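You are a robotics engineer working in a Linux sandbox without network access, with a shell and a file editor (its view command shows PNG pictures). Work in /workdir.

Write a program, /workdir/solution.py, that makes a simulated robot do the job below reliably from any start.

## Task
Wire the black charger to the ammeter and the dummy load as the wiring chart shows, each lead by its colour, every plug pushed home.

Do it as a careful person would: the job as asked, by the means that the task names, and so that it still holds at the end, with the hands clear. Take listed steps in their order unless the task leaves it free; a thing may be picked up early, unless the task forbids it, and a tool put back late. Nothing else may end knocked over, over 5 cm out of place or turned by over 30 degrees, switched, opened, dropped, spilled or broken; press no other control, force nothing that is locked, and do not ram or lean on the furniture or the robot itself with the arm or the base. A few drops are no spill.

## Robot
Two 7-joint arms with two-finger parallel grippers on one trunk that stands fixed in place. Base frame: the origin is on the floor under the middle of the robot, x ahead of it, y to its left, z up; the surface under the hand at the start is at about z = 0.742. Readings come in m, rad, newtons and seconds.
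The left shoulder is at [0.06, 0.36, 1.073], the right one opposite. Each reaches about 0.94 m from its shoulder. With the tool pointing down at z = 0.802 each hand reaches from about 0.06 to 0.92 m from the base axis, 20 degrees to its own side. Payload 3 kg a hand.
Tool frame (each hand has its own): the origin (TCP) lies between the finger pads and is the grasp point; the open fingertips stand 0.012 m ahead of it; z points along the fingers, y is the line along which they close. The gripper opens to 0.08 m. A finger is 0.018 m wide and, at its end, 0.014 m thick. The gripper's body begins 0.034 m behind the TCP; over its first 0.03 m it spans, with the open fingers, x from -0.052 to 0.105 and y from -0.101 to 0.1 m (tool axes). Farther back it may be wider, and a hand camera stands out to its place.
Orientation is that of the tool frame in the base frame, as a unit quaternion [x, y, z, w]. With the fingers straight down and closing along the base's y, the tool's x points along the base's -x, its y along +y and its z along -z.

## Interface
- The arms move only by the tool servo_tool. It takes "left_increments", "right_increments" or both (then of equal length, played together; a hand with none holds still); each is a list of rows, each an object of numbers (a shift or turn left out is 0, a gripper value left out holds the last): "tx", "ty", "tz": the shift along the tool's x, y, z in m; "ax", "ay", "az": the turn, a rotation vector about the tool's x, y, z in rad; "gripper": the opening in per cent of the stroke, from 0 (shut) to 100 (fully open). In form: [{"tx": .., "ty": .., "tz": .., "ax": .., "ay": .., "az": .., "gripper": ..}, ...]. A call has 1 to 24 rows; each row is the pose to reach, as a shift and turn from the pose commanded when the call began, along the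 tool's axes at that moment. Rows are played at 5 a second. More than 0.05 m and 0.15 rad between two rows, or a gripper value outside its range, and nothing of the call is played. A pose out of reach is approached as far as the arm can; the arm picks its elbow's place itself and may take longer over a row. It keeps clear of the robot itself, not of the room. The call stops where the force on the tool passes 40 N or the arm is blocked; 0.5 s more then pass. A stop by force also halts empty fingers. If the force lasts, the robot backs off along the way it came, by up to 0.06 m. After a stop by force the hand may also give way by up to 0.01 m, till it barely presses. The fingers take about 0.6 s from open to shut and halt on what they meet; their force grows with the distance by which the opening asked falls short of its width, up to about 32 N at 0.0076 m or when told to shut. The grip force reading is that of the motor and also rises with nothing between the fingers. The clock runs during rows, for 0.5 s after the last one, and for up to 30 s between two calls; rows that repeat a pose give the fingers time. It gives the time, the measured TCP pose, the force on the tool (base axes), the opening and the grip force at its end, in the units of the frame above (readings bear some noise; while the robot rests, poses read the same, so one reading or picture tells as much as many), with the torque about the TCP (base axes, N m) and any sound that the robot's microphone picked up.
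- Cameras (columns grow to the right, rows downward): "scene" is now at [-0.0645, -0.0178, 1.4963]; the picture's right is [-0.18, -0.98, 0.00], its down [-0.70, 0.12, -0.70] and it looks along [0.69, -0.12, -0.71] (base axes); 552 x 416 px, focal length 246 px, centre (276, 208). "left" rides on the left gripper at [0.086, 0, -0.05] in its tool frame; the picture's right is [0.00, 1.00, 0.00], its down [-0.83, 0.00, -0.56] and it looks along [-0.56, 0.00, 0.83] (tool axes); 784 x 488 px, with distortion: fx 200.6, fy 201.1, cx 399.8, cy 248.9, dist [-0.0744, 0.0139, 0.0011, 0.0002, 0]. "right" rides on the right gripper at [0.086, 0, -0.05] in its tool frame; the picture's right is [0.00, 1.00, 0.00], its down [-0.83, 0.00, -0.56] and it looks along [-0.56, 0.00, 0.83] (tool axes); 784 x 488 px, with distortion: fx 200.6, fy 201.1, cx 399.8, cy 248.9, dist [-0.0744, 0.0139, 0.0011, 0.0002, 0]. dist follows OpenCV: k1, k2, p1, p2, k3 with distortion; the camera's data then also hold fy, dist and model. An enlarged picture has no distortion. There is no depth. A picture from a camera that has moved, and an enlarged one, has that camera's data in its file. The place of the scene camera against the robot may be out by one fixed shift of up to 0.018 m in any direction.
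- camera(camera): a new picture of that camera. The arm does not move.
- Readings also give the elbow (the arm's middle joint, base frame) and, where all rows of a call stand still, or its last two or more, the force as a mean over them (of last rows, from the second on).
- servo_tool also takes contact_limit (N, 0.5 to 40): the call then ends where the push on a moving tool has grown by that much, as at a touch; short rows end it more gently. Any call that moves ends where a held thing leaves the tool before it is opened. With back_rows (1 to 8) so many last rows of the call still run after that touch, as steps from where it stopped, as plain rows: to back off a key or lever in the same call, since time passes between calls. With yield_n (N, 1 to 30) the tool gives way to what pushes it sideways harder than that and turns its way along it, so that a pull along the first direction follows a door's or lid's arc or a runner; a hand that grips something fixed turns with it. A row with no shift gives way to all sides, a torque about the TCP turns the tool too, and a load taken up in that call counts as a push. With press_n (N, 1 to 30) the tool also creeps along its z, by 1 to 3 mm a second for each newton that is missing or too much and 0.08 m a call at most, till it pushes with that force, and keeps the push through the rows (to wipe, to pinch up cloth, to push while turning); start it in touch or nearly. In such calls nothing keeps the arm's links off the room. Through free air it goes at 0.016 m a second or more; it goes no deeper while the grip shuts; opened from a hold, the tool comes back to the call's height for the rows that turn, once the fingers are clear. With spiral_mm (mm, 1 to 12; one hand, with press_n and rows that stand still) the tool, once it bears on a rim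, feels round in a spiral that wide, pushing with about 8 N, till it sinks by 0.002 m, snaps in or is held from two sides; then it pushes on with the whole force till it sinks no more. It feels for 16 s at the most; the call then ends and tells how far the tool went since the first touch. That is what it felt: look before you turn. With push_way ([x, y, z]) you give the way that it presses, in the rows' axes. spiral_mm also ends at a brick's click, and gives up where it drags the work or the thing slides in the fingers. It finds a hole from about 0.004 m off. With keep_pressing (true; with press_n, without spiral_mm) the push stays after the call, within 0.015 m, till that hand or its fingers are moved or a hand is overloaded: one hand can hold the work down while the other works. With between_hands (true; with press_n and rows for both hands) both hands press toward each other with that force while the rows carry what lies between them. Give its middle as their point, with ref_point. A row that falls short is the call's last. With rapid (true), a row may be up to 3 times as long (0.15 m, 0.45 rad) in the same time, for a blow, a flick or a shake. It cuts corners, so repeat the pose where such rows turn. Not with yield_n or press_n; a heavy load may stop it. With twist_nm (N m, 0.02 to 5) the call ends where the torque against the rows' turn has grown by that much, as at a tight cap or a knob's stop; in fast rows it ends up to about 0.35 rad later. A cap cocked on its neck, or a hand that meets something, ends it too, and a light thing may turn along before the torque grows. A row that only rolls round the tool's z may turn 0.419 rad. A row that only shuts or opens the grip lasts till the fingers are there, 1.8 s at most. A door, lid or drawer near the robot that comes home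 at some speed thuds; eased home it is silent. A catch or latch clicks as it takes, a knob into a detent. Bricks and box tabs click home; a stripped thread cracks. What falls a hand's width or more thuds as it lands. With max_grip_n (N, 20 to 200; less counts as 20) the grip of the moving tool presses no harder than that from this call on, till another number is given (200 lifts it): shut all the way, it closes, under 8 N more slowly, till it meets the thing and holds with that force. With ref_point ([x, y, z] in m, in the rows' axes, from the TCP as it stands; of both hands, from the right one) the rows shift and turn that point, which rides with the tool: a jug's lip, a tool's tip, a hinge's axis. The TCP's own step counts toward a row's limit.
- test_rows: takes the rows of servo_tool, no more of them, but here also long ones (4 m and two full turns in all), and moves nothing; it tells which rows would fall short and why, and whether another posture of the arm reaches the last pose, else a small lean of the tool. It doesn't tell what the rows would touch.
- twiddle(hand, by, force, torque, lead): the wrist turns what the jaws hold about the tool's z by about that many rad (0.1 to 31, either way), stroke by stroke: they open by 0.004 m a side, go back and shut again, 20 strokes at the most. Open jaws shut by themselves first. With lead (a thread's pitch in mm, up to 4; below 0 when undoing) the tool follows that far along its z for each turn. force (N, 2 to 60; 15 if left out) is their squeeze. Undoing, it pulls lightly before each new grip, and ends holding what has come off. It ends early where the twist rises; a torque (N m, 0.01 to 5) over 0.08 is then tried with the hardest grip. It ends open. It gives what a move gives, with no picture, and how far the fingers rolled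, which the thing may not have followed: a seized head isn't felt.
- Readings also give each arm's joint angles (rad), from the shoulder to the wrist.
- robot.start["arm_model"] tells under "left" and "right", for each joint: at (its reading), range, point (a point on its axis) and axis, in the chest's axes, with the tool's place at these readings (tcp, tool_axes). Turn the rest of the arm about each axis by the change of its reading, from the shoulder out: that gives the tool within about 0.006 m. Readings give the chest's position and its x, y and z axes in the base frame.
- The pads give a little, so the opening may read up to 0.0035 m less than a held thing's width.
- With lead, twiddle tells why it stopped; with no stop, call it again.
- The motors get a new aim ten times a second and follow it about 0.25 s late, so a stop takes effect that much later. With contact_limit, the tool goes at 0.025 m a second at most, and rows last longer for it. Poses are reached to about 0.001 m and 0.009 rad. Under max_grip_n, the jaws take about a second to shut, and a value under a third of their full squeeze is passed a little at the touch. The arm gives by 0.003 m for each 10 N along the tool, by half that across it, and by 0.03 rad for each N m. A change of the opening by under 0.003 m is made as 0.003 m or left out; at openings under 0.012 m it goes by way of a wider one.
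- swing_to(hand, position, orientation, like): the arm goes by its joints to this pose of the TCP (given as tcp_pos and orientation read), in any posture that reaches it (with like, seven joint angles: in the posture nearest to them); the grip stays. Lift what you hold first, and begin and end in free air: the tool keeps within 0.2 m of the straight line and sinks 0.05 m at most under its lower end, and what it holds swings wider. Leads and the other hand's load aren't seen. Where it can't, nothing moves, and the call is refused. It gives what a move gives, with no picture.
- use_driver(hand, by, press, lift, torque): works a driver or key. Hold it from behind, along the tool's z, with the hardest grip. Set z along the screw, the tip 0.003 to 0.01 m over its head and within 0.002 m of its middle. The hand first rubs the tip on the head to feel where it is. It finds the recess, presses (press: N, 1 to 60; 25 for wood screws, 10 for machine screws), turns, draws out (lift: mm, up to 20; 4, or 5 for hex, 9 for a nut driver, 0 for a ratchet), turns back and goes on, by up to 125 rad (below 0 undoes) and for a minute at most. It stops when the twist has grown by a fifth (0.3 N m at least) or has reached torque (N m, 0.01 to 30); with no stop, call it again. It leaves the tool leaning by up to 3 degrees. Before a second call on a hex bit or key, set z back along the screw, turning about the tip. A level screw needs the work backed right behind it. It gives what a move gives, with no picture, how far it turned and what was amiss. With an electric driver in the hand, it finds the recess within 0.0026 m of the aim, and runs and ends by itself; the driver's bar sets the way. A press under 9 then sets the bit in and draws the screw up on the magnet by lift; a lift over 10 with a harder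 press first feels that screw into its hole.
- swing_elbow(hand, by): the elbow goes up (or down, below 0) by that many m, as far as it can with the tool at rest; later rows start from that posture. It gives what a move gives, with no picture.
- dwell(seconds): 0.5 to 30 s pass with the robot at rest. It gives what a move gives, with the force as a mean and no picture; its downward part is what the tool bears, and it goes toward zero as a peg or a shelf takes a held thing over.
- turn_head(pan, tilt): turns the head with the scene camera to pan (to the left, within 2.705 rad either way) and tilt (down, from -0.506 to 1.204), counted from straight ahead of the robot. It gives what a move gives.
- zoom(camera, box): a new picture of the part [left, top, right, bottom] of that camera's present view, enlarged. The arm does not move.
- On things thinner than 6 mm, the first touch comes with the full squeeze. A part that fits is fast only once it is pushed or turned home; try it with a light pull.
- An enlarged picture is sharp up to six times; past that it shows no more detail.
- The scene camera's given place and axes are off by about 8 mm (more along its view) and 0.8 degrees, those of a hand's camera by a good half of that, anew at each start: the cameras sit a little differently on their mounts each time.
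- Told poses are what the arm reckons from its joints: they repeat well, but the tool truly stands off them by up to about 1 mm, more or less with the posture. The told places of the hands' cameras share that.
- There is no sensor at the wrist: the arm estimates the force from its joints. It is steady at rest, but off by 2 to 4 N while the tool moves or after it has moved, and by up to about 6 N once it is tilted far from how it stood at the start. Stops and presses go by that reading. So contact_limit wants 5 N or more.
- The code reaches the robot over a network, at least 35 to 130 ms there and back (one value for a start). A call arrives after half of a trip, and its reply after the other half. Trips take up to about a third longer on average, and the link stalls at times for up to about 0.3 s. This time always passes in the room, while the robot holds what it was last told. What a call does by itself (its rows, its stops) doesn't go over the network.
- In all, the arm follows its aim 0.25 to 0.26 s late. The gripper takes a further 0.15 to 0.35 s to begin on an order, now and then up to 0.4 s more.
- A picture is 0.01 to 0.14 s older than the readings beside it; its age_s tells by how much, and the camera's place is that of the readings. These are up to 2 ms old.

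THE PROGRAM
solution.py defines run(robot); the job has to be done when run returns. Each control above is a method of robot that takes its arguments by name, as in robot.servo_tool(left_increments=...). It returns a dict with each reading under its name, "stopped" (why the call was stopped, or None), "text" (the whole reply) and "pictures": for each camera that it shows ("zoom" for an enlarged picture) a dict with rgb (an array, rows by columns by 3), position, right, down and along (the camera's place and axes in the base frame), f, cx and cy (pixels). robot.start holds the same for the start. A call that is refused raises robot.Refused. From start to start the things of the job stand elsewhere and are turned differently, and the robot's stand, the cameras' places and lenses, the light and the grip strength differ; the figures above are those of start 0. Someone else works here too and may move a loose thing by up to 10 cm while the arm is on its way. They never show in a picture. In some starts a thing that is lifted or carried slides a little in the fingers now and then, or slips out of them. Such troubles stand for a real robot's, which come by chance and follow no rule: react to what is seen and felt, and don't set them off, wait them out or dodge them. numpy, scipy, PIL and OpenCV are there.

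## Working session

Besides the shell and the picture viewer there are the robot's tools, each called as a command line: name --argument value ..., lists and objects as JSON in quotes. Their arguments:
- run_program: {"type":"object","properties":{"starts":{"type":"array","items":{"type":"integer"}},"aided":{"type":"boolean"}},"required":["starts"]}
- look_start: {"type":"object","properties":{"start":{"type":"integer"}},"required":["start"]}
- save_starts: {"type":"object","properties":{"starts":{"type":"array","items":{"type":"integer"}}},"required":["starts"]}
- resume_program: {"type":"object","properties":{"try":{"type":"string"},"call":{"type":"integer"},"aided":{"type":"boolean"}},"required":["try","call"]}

Start 0 reads:
time_s: 0.0
left_tcp_pos: [0.5129, 0.1138, 1.1206]
left_orientation: [0.001, 1.0, 0.0, 0.0]
left_force: [0.0, 0.0, 0.0]
left_moment: [0.0, 0.0, 0.0]
left_gripper_width: 0.0799
left_grasp_force: 0.1
left_joint angles: [0.396, -0.129, 0.098, 2.089, 0.012, 1.183, 0.487]
left_elbow: [0.094, 0.337, 1.3968]
right_tcp_pos: [0.5636, -0.406, 1.0561]
right_orientation: [0.0, 1.0, 0.0, 0.0]
right_force: [0.0, 0.0, 0.0]
right_moment: [0.0, 0.0, 0.0]
right_gripper_width: 0.0799
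right_grasp_force: 0.1
right_joint angles: [-0.112, -0.108, 0.019, 2.236, 0.002, 1.014, -0.093]
right_elbow: [0.1081, -0.3638, 1.396]
chest position: [-0.0001, -0.0, 1.0731]
chest axes: [[1.0, 0.0004, 0.0], [-0.0004, 1.0, 0.0], [0.0, 0.0, 1.0]]
head pan, tilt: [-0.176, 0.791]
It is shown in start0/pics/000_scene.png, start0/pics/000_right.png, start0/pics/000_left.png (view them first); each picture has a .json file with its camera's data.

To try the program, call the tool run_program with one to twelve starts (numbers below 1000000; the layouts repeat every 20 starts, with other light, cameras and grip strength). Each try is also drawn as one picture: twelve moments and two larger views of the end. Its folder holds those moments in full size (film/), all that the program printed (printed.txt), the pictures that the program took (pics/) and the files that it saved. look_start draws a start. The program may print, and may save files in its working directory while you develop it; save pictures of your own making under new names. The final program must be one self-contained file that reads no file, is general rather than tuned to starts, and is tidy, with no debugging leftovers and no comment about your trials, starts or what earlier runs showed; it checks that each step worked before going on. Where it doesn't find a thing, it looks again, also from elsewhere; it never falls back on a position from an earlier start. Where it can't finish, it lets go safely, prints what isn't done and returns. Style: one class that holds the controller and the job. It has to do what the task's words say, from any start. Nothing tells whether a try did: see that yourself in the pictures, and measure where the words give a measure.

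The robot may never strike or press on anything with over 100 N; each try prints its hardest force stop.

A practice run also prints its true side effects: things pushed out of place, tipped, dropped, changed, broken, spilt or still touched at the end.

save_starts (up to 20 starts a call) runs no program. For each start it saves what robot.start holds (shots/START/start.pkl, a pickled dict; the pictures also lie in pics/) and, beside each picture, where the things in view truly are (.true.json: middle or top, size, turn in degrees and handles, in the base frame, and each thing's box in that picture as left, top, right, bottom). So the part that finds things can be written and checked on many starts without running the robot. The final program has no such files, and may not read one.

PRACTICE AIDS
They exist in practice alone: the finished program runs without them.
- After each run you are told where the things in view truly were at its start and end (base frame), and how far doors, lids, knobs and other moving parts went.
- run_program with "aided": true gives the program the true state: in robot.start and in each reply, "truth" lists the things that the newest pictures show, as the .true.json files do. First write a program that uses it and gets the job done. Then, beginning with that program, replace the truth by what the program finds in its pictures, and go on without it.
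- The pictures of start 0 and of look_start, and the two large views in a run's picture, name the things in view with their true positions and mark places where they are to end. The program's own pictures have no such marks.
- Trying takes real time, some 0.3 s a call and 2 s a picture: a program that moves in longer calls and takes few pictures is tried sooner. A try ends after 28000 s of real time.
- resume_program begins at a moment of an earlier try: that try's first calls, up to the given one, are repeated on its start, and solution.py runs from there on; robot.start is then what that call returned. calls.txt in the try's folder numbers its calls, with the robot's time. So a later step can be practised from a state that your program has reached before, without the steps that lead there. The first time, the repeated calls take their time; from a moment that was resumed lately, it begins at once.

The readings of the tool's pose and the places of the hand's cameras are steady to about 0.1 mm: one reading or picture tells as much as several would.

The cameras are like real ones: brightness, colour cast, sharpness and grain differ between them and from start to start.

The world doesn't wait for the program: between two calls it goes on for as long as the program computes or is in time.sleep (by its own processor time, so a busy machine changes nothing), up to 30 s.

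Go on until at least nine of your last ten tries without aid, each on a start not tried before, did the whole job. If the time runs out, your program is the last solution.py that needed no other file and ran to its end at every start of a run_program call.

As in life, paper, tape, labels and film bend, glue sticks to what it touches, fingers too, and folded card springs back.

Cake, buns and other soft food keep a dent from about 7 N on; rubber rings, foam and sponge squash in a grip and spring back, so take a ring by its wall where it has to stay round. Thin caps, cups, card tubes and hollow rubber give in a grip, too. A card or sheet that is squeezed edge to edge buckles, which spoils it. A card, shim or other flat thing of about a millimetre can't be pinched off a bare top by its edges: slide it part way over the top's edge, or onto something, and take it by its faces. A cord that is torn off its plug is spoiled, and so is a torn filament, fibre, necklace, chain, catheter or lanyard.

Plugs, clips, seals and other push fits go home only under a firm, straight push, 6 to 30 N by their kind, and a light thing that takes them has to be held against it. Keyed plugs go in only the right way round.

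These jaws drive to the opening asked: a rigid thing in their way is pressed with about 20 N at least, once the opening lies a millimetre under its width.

```bash
cd /workdir; ls -laR . | head -50; cat start0/pics/*.json; nproc; free -g; python3 -c "import cv2, scipy, numpy, sys; print(cv2.__version__, scipy.__version__, numpy.__version__, sys.version)"
```

```text
.:
total 16
drwxr-xr-x  4 agent agent 4096 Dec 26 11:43 .
drwxr-xr-x 22 root  root  4096 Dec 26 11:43 ..
drwxr-xr-x  2 agent agent 4096 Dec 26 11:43 pics
drwxr-xr-x  3 agent agent 4096 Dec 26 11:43 start0

./pics:
total 8
drwxr-xr-x 2 agent agent 4096 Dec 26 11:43 .
drwxr-xr-x 4 agent agent 4096 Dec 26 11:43 ..

./start0:
total 12
drwxr-xr-x 3 agent agent 4096 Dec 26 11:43 .
drwxr-xr-x 4 agent agent 4096 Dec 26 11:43 ..
drwxr-xr-x 2 agent agent 4096 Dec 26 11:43 pics

./start0/pics:
total 1296
drwxr-xr-x 2 agent agent   4096 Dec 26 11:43 .
drwxr-xr-x 3 agent agent   4096 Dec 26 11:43 ..
-rw-r--r-- 1 agent agent    270 Jan  1  1970 000_left.json
-rw-r--r-- 1 agent agent 476038 Jan  1  1970 000_left.png
-rw-r--r-- 1 agent agent    276 Jan  1  1970 000_right.json
-rw-r--r-- 1 agent agent 491493 Jan  1  1970 000_right.png
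-rw-r--r-- 1 agent agent    200 Jan  1  1970 000_scene.json
-rw-r--r-- 1 agent agent 334673 Jan  1  1970 000_scene.png
{"position": [0.4272, 0.1138, 1.1712], "right": [0.0024, 1.0, -0.0], "down": [0.827, -0.0019, 0.5623], "along": [0.5623, -0.0014, -0.827], "f": 200.6, "cx": 399.8, "cy": 248.9, "fy": 201.1, "dist": [-0.0744, 0.0139, 0.0011, 0.0002, 0], "model": "radial", "age_s": 0.045}{"position": [0.4775, -0.4061, 1.1069], "right": [0.0012, 1.0, -0.0011], "down": [0.8266, -0.0004, 0.5629], "along": [0.5629, -0.0015, -0.8266], "f": 200.6, "cx": 399.8, "cy": 248.9, "fy": 201.1, "dist": [-0.0744, 0.0139, 0.0011, 0.0002, 0], "model": "radial", "age_s": 0.038}{"position": [-0.0645, -0.0178, 1.4963], "right": [-0.1755, -0.9845, 0.0], "down": [-0.7002, 0.1249, -0.7029], "along": [0.692, -0.1234, -0.7113], "f": 245.7, "cx": 276.0, "cy": 208.0, "age_s": 0.048}2
               total        used        free      shared  buff/cache   available
Mem:               3           0           3           0           0           3
Swap:              0           0           0
4.12.0 1.16.1 2.3.5 3.13.15 (main, Aug  5 2026, 12:25:43) [GCC 15.3.0]
```

View /workdir/start0/pics/000_scene.png

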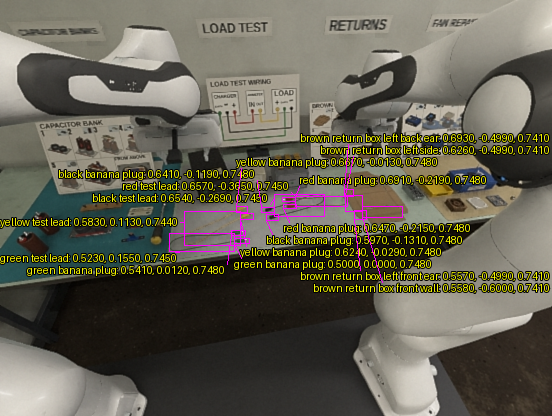

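View /workdir/start0/pics/000_right.png

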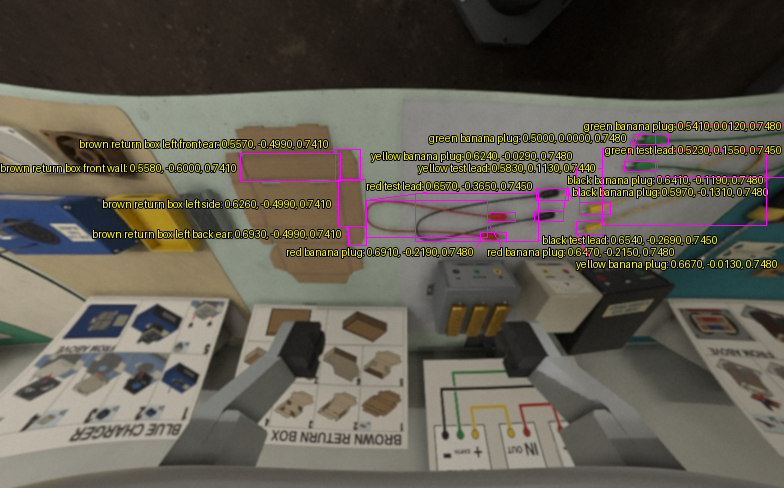

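View /workdir/start0/pics/000_left.png

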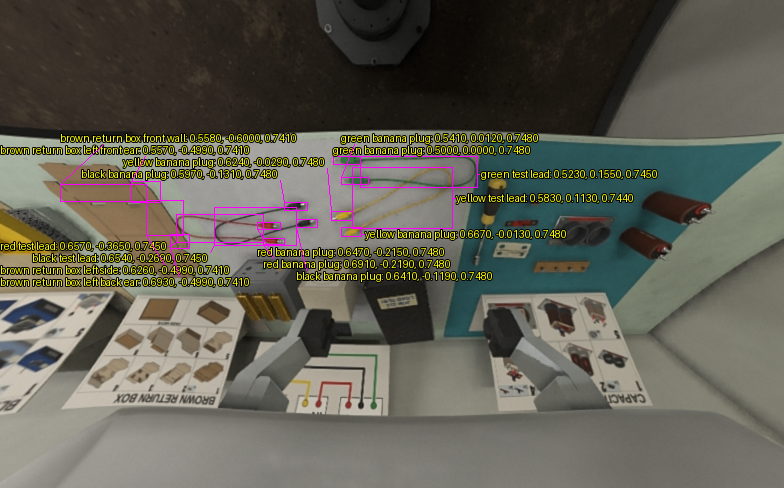

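save_starts --starts '[0,1,2,3,4,5,6,7,8,9,10,11,12,13,14,15,16,17,18,19]'

```text
shots/0: start.pkl, pics/000_scene.true.json, pics/000_right.true.json, pics/000_left.true.json
shots/1: start.pkl, pics/000_scene.true.json, pics/000_right.true.json, pics/000_left.true.json
shots/2: start.pkl, pics/000_scene.true.json, pics/000_right.true.json, pics/000_left.true.json
shots/3: start.pkl, pics/000_scene.true.json, pics/000_right.true.json, pics/000_left.true.json
shots/4: start.pkl, pics/000_scene.true.json, pics/000_right.true.json, pics/000_left.true.json
shots/5: start.pkl, pics/000_scene.true.json, pics/000_right.true.json, pics/000_left.true.json
shots/6: start.pkl, pics/000_scene.true.json, pics/000_right.true.json, pics/000_left.true.json
shots/7: start.pkl, pics/000_scene.true.json, pics/000_right.true.json, pics/000_left.true.json
shots/8: start.pkl, pics/000_scene.true.json, pics/000_right.true.json, pics/000_left.true.json
shots/9: start.pkl, pics/000_scene.true.json, pics/000_right.true.json, pics/000_left.true.json
shots/10: start.pkl, pics/000_scene.true.json, pics/000_right.true.json, pics/000_left.true.json
shots/11: start.pkl, pics/000_scene.true.json, pics/000_right.true.json, pics/000_left.true.json
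shots/12: start.pkl, pics/000_scene.true.json, pics/000_right.true.json, pics/000_left.true.json
shots/13: start.pkl, pics/000_scene.true.json, pics/000_right.true.json, pics/000_left.true.json
shots/14: start.pkl, pics/000_scene.true.json, pics/000_right.true.json, pics/000_left.true.json
shots/15: start.pkl, pics/000_scene.true.json, pics/000_right.true.json, pics/000_left.true.json
shots/16: start.pkl, pics/000_scene.true.json, pics/000_right.true.json, pics/000_left.true.json
shots/17: start.pkl, pics/000_scene.true.json, pics/000_right.true.json, pics/000_left.true.json
shots/18: start.pkl, pics/000_scene.true.json, pics/000_right.true.json, pics/000_left.true.json
shots/19: start.pkl, pics/000_scene.true.json, pics/000_right.true.json, pics/000_left.true.json
```

look_start --start 1

```text
time_s: 0.0
left_tcp_pos: [0.5406, 0.1567, 1.0407]
left_orientation: [0.0, 1.0, 0.0, 0.0]
left_force: [0.0, 0.0, 0.0]
left_moment: [0.0, 0.0, 0.0]
left_gripper_width: 0.08
left_grasp_force: 0.1
left_joint angles: [0.307, -0.044, 0.091, 2.203, 0.005, 0.983, 0.396]
left_elbow: [0.1232, 0.3318, 1.3921]
right_tcp_pos: [0.5363, -0.3094, 1.0625]
right_orientation: [0.0, 1.0, 0.001, 0.001]
right_force: [0.0, 0.0, 0.0]
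right_moment: [0.0, 0.0, 0.0]
right_gripper_width: 0.08
right_grasp_force: 0.0
right_joint angles: [0.021, -0.195, 0.082, 2.313, 0.019, 1.023, 0.091]
right_elbow: [0.079, -0.3529, 1.3992]
chest position: [0.0001, 0.0001, 1.073]
chest axes: [[1.0, 0.0, 0.0], [0.0, 1.0, 0.0], [0.0, 0.0, 1.0]]
head pan, tilt: [-0.045, 0.833]
pictures: runs/002_start1/pics/000_scene.png, runs/002_start1/pics/000_right.png, runs/002_start1/pics/000_left.png
```

```bash
cd /workdir; ls shots/0 shots/0/pics; cat shots/0/pics/000_left.true.json | python3 -m json.tool | head -150; python3 -c "
import pickle
d=pickle.load(open('shots/0/start.pkl','rb'))
for k,v in d.items():
    if k=='pictures':
        for c,p in v.items(): print(c,{kk:(vv if kk!='rgb' else vv.shape) for kk,vv in p.items()})
    else: print(k,repr(v))
"
```

```text
shots/0:
pics
start.pkl

shots/0/pics:
000_left.json
000_left.png
000_left.true.json
000_right.json
000_right.png
000_right.true.json
000_scene.json
000_scene.png
000_scene.true.json
{
    "time_s": 0.0,
    "things": [
        {
            "name": "red test lead",
            "centre": [
                0.657,
                -0.365,
                0.745
            ],
            "corners": [
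                [
                    0.628,
                    -0.464,
                    0.742
                ],
                [
                    0.666,
                    -0.47,
                    0.742
                ],
                [
                    0.689,
                    -0.245,
                    0.749
                ],
                [
                    0.646,
                    -0.241,
                    0.748
                ]
            ],
            "top_z": 0.749,
            "box": [
                176,
                214,
                263,
                242
            ]
        },
        {
            "name": "red banana plug",
            "centre": [
                0.647,
                -0.215,
                0.748
            ],
            "size": [
                0.013,
                0.013,
                0.056
            ],
            "yaw": 99.0,
            "tilt": 90,
            "foot_top_z": [
                0.742,
                0.755
            ],
            "box": [
                257,
                222,
                280,
                229
            ]
        },
        {
            "name": "red banana plug",
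            "centre": [
                0.691,
                -0.219,
                0.748
            ],
            "size": [
                0.013,
                0.013,
                0.056
            ],
            "yaw": 86.0,
            "tilt": 89,
            "foot_top_z": [
                0.741,
                0.755
            ],
            "box": [
                263,
                238,
                284,
                244
            ]
        },
        {
            "name": "black test lead",
            "centre": [
                0.654,
                -0.269,
                0.745
            ],
            "corners": [
                [
                    0.602,
                    -0.156,
                    0.748
                ],
                [
                    0.663,
                    -0.374,
                    0.746
                ],
                [
                    0.698,
                    -0.365,
                    0.747
                ],
                [
                    0.648,
                    -0.144,
                    0.748
                ]
            ],
            "top_z": 0.748,
            "box": [
                214,
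                207,
                296,
                245
            ]
        },
        {
            "name": "black banana plug",
            "centre": [
                0.597,
                -0.131,
                0.748
            ],
            "size": [
                0.013,
                0.013,
                0.056
            ],
            "yaw": -112.0,
            "tilt": 90,
            "foot_top_z": [
                0.742,
                0.755
            ],
            "box": [
                284,
                202,
                307,
                210
stopped None
text 'time_s: 0.0\nleft_tcp_pos: [0.5129, 0.1138, 1.1206]\nleft_orientation: [0.001, 1.0, 0.0, 0.0]\nleft_force: [0.0, 0.0, 0.0]\nleft_moment: [0.0, 0.0, 0.0]\nleft_gripper_width: 0.0799\nleft_grasp_force: 0.1\nleft_joint angles: [0.396, -0.129, 0.098, 2.089, 0.012, 1.183, 0.487]\nleft_elbow: [0.094, 0.337, 1.3968]\nright_tcp_pos: [0.5636, -0.406, 1.0561]\nright_orientation: [0.0, 1.0, 0.0, 0.0]\nright_force: [0.0, 0.0, 0.0]\nright_moment: [0.0, 0.0, 0.0]\nright_gripper_width: 0.0799\nright_grasp_force: 0.1\nright_joint angles: [-0.112, -0.108, 0.019, 2.236, 0.002, 1.014, -0.093]\nright_elbow: [0.1081, -0.3638, 1.396]\nchest position: [-0.0001, -0.0, 1.0731]\nchest axes: [[1.0, 0.0004, 0.0], [-0.0004, 1.0, 0.0], [0.0, 0.0, 1.0]]\nhead pan, tilt: [-0.176, 0.791]'
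time_s 0.0
left_tcp_pos [0.5129, 0.1138, 1.1206]
left_orientation [0.001, 1.0, 0.0, 0.0]
left_force [0.0, 0.0, 0.0]
left_moment [0.0, 0.0, 0.0]
left_gripper_width 0.0799
left_grasp_force 0.1
left_joint angles [0.396, -0.129, 0.098, 2.089, 0.012, 1.183, 0.487]
left_elbow [0.094, 0.337, 1.3968]
right_tcp_pos [0.5636, -0.406, 1.0561]
right_orientation [0.0, 1.0, 0.0, 0.0]
right_force [0.0, 0.0, 0.0]
right_moment [0.0, 0.0, 0.0]
right_gripper_width 0.0799
right_grasp_force 0.1
right_joint angles [-0.112, -0.108, 0.019, 2.236, 0.002, 1.014, -0.093]
right_elbow [0.1081, -0.3638, 1.396]
chest position [-0.0001, -0.0, 1.0731]
chest axes [[1.0, 0.0004, 0.0], [-0.0004, 1.0, 0.0], [0.0, 0.0, 1.0]]
head pan, tilt [-0.176, 0.791]
scene {'position': array([-0.0645, -0.0178,  1.4963]), 'right': array([-0.1755, -0.9845,  0.    ]), 'down': array([-0.7002,  0.1249, -0.7029]), 'along': array([ 0.692 , -0.1234, -0.7113]), 'f': 245.7, 'cx': 276.0, 'cy': 208.0, 'age_s': 0.048, 'rgb': (416, 552, 3)}
right {'position': array([ 0.4775, -0.4061,  1.1069]), 'right': array([ 0.0012,  1.    , -0.0011]), 'down': array([ 8.266e-01, -4.000e-04,  5.629e-01]), 'along': array([ 0.5629, -0.0015, -0.8266]), 'f': 200.6, 'cx': 399.8, 'cy': 248.9, 'fy': 201.1, 'dist': array([-0.0744,  0.0139,  0.0011,  0.0002,  0.    ]), 'model': 'radial', 'age_s': 0.038, 'rgb': (488, 784, 3)}
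left {'position': array([0.4272, 0.1138, 1.1712]), 'right': array([ 0.0024,  1.    , -0.    ]), 'down': array([ 0.827 , -0.0019,  0.5623]), 'along': array([ 0.5623, -0.0014, -0.827 ]), 'f': 200.6, 'cx': 399.8, 'cy': 248.9, 'fy': 201.1, 'dist': array([-0.0744,  0.0139,  0.0011,  0.0002,  0.    ]), 'model': 'radial', 'age_s': 0.045, 'rgb': (488, 784, 3)}
arm_model {'left': {'at': [0.39654, -0.1295, 0.09739, 2.08846, 0.01292, 1.18264, 0.4866], 'range': [[-2.86234, 2.86234], [-1.72788, 1.72788], [-2.86234, 2.86234], [0.10472, 3.03687], [-2.86234, 2.86234], [-0.57596, 3.12414], [-3.64774, 2.07694]], 'point': [[0.06, 0.36, 0.0], [0.06, 0.36, 0.0], [0.0223, 0.3758, 0.3134], [0.0943, 0.3369, 0.324], [0.4353, 0.1547, 0.2547], [0.4353, 0.1547, 0.2547], [0.513, 0.1135, 0.1477]], 'axis': [[0.0, 0.0, -1.0], [0.3863, 0.9224, 0.0], [0.1192, -0.0499, -0.9916], [0.4733, 0.8808, 0.0126], [-0.8174, 0.4338, 0.379], [0.4691, 0.8832, 0.0006], [0.0003, -0.0008, 1.0]], 'slides': [False, False, False, False, False, False, False], 'tcp': [0.513, 0.1136, 0.0477], 'tool_axes': [[-1.0, 0.0015, 0.0003], [0.0015, 1.0, 0.0008], [-0.0003, 0.0008, -1.0]]}, 'right': {'at': [-0.1117, -0.10804, 0.01955, 2.23612, 0.00244, 1.01334, -0.0932], 'range': [[-2.86234, 2.86234], [-1.72788, 1.72788], [-2.86234, 2.86234], [0.10472, 3.03687], [-2.86234, 2.86234], [-0.57596, 3.12414], [-3.64774, 2.07694]], 'point': [[0.06, -0.36, 0.0], [0.06, -0.36, 0.0], [0.0261, -0.3562, 0.3142], [0.1078, -0.3637, 0.3231], [0.4757, -0.3981, 0.19], [0.4757, -0.3981, 0.19], [0.5634, -0.4063, 0.083]], 'axis': [[0.0, 0.0, 1.0], [0.1115, 0.9938, 0.0], [-0.1072, 0.012, 0.9942], [0.0921, 0.9957, -0.0021], [0.845, -0.0793, -0.5289], [0.0934, 0.9956, -0.0001], [0.0001, -0.0001, -1.0]], 'slides': [False, False, False, False, False, False, False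], 'tcp': [0.5634, -0.4063, -0.017], 'tool_axes': [[-1.0, 0.0003, -0.0001], [0.0003, 1.0, -0.0001], [0.0001, -0.0001, -1.0]]}}
```

View /workdir/runs/002_start1/pics/000_scene.png

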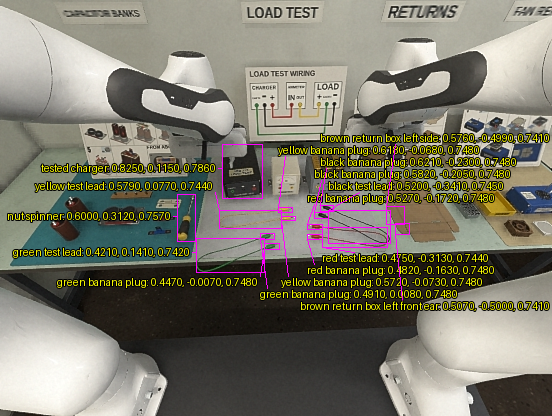

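```bash
cd /workdir; cat > tr.py <<'E'
import json,sys
for s in map(int,sys.argv[1:]):
    seen={}
    for c in ['scene','left','right']:
        for t in json.load(open(f'shots/{s}/pics/000_{c}.true.json'))['things']:
            seen[(t['name'],tuple(t.get('centre',t.get('top',[]))))]=t
    print('---',s)
    for k,t in sorted(seen.items()):
        t=dict(t);t.pop('box',None)
        print(t)
E
python3 tr.py 0 1 | cut -c1-330
python3 -c "
import pickle,numpy as np,cv2
ims=[]
for s in range(20):
    d=pickle.load(open(f'shots/{s}/start.pkl','rb'))
    im=d['pictures']['scene']['rgb'][40:300,120:440]
    im=cv2.resize(im,None,fx=1.5,fy=1.5,interpolation=cv2.INTER_CUBIC); cv2.putText(im,str(s),(5,25),0,1,(255,0,0),2); ims.append(im)
for k in range(2):
    r=ims[k*10:k*10+10]+[np.zeros_like(ims[0])]*2
    cv2.imwrite(f'pics/sheet{k}.png',np.vstack([np.hstack(r[i*4:i*4+4]) for i in range(3)])[...,::-1])
"
```

```text
--- 0
{'name': 'black banana plug', 'centre': [0.597, -0.131, 0.748], 'size': [0.013, 0.013, 0.056], 'yaw': -112.0, 'tilt': 90, 'foot_top_z': [0.742, 0.755]}
{'name': 'black banana plug', 'centre': [0.641, -0.119, 0.748], 'size': [0.013, 0.013, 0.056], 'yaw': -72.0, 'tilt': 90, 'foot_top_z': [0.742, 0.755]}
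{'name': 'black test lead', 'centre': [0.654, -0.269, 0.745], 'corners': [[0.602, -0.156, 0.748], [0.663, -0.374, 0.746], [0.698, -0.365, 0.747], [0.648, -0.144, 0.748]], 'top_z': 0.748}
{'name': 'brown return box front wall', 'centre': [0.558, -0.6, 0.741], 'moves': 'turns', 'axis': [0.0, 1.0, 0.0], 'pivot': [0.577, -0.6, 0.741], 'now': -0.0, 'shut_open': [90.0, 0.0]}
{'name': 'brown return box left back ear', 'centre': [0.693, -0.499, 0.741], 'handles': [[0.709, -0.507, 0.741]], 'moves': 'turns', 'axis': [0.0, -1.0, 0.0], 'pivot': [0.672, -0.498, 0.741], 'now': 0.0, 'shut_open': [90.0, 0.0]}
{'name': 'brown return box left front ear', 'centre': [0.557, -0.499, 0.741], 'handles': [[0.539, -0.507, 0.741]], 'moves': 'turns', 'axis': [0.0, 1.0, 0.0], 'pivot': [0.58, -0.499, 0.741], 'now': -0.0, 'shut_open': [90.0, 0.0]}
{'name': 'brown return box left side', 'centre': [0.626, -0.499, 0.741], 'moves': 'turns', 'axis': [1.0, 0.0, 0.0], 'pivot': [0.626, -0.518, 0.741], 'now': 0.0, 'shut_open': [90.0, 0.0]}
{'name': 'green banana plug', 'centre': [0.5, 0.0, 0.748], 'size': [0.013, 0.013, 0.056], 'yaw': -74.0, 'tilt': 90, 'foot_top_z': [0.742, 0.755]}
{'name': 'green banana plug', 'centre': [0.541, 0.012, 0.748], 'size': [0.013, 0.013, 0.056], 'yaw': 53.0, 'tilt': 90, 'foot_top_z': [0.742, 0.755]}
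{'name': 'green test lead', 'centre': [0.523, 0.155, 0.745], 'corners': [[0.505, 0.258, 0.743], [0.501, 0.026, 0.748], [0.541, 0.038, 0.748], [0.541, 0.259, 0.744]], 'top_z': 0.748}
{'name': 'red banana plug', 'centre': [0.647, -0.215, 0.748], 'size': [0.013, 0.013, 0.056], 'yaw': 99.0, 'tilt': 90, 'foot_top_z': [0.742, 0.755]}
{'name': 'red banana plug', 'centre': [0.691, -0.219, 0.748], 'size': [0.013, 0.013, 0.056], 'yaw': 86.0, 'tilt': 89, 'foot_top_z': [0.741, 0.755]}
{'name': 'red test lead', 'centre': [0.657, -0.365, 0.745], 'corners': [[0.628, -0.464, 0.742], [0.666, -0.47, 0.742], [0.689, -0.245, 0.749], [0.646, -0.241, 0.748]], 'top_z': 0.749}
{'name': 'yellow banana plug', 'centre': [0.624, -0.029, 0.748], 'size': [0.013, 0.013, 0.056], 'yaw': -90.0, 'tilt': 90, 'foot_top_z': [0.742, 0.755]}
{'name': 'yellow banana plug', 'centre': [0.667, -0.013, 0.748], 'size': [0.013, 0.013, 0.056], 'yaw': -65.0, 'tilt': 90, 'foot_top_z': [0.742, 0.755]}
{'name': 'yellow test lead', 'centre': [0.583, 0.113, 0.744], 'corners': [[0.519, 0.196, 0.743], [0.615, -0.005, 0.748], [0.656, 0.01, 0.748], [0.553, 0.213, 0.743]], 'top_z': 0.748}
--- 1
{'name': 'black banana plug', 'centre': [0.582, -0.205, 0.748], 'size': [0.013, 0.013, 0.056], 'yaw': -39.0, 'tilt': 90, 'foot_top_z': [0.742, 0.755]}
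{'name': 'black banana plug', 'centre': [0.621, -0.23, 0.748], 'size': [0.013, 0.013, 0.056], 'yaw': -105.0, 'tilt': 90, 'foot_top_z': [0.742, 0.755]}
{'name': 'black test lead', 'centre': [0.52, -0.341, 0.745], 'corners': [[0.445, -0.412, 0.743], [0.475, -0.436, 0.742], [0.607, -0.252, 0.748], [0.569, -0.228, 0.748]], 'top_z': 0.748}
{'name': 'brown return box left front ear', 'centre': [0.507, -0.5, 0.741], 'handles': [[0.489, -0.508, 0.741]], 'moves': 'turns', 'axis': [0.0, 1.0, 0.0], 'pivot': [0.53, -0.499, 0.741], 'now': -0.0, 'shut_open': [90.0, 0.0]}
{'name': 'brown return box left side', 'centre': [0.576, -0.499, 0.741], 'moves': 'turns', 'axis': [1.0, 0.0, 0.0], 'pivot': [0.576, -0.519, 0.741], 'now': 0.0, 'shut_open': [90.0, 0.0]}
{'name': 'green banana plug', 'centre': [0.447, -0.007, 0.748], 'size': [0.013, 0.013, 0.056], 'yaw': -65.0, 'tilt': 90, 'foot_top_z': [0.742, 0.755]}
{'name': 'green banana plug', 'centre': [0.491, 0.008, 0.748], 'size': [0.013, 0.013, 0.056], 'yaw': -2.0, 'tilt': 90, 'foot_top_z': [0.742, 0.755]}
{'name': 'green test lead', 'centre': [0.421, 0.141, 0.742], 'corners': [[0.37, 0.233, 0.736], [0.439, 0.018, 0.748], [0.482, 0.033, 0.748], [0.403, 0.245, 0.742]], 'top_z': 0.748}
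{'name': 'nut spinner', 'centre': [0.6, 0.312, 0.757], 'size': [0.229, 0.034, 0.03], 'yaw': 0.0, 'tilt': 0, 'foot_top_z': [0.742, 0.772], 'handles': [[0.531, 0.312, 0.756]]}
{'name': 'red banana plug', 'centre': [0.482, -0.163, 0.748], 'size': [0.013, 0.013, 0.056], 'yaw': -92.0, 'tilt': 90, 'foot_top_z': [0.742, 0.755]}
{'name': 'red banana plug', 'centre': [0.527, -0.172, 0.748], 'size': [0.013, 0.013, 0.056], 'yaw': -70.0, 'tilt': 90, 'foot_top_z': [0.742, 0.755]}
{'name': 'red test lead', 'centre': [0.475, -0.313, 0.744], 'corners': [[0.438, -0.411, 0.746], [0.473, -0.418, 0.745], [0.522, -0.197, 0.748], [0.477, -0.188, 0.748]], 'top_z': 0.748}
{'name': 'tested charger', 'centre': [0.825, 0.115, 0.786], 'size': [0.15, 0.255, 0.089], 'yaw': -83.0, 'tilt': 0, 'foot_top_z': [0.742, 0.831]}
{'name': 'yellow banana plug', 'centre': [0.572, -0.073, 0.748], 'size': [0.013, 0.013, 0.056], 'yaw': -83.0, 'tilt': 90, 'foot_top_z': [0.742, 0.755]}
{'name': 'yellow banana plug', 'centre': [0.618, -0.068, 0.748], 'size': [0.013, 0.013, 0.056], 'yaw': -84.0, 'tilt': 90, 'foot_top_z': [0.742, 0.755]}
{'name': 'yellow test lead', 'centre': [0.579, 0.077, 0.744], 'corners': [[0.55, 0.179, 0.743], [0.569, -0.047, 0.748], [0.615, -0.042, 0.748], [0.585, 0.183, 0.743]], 'top_z': 0.748}
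```

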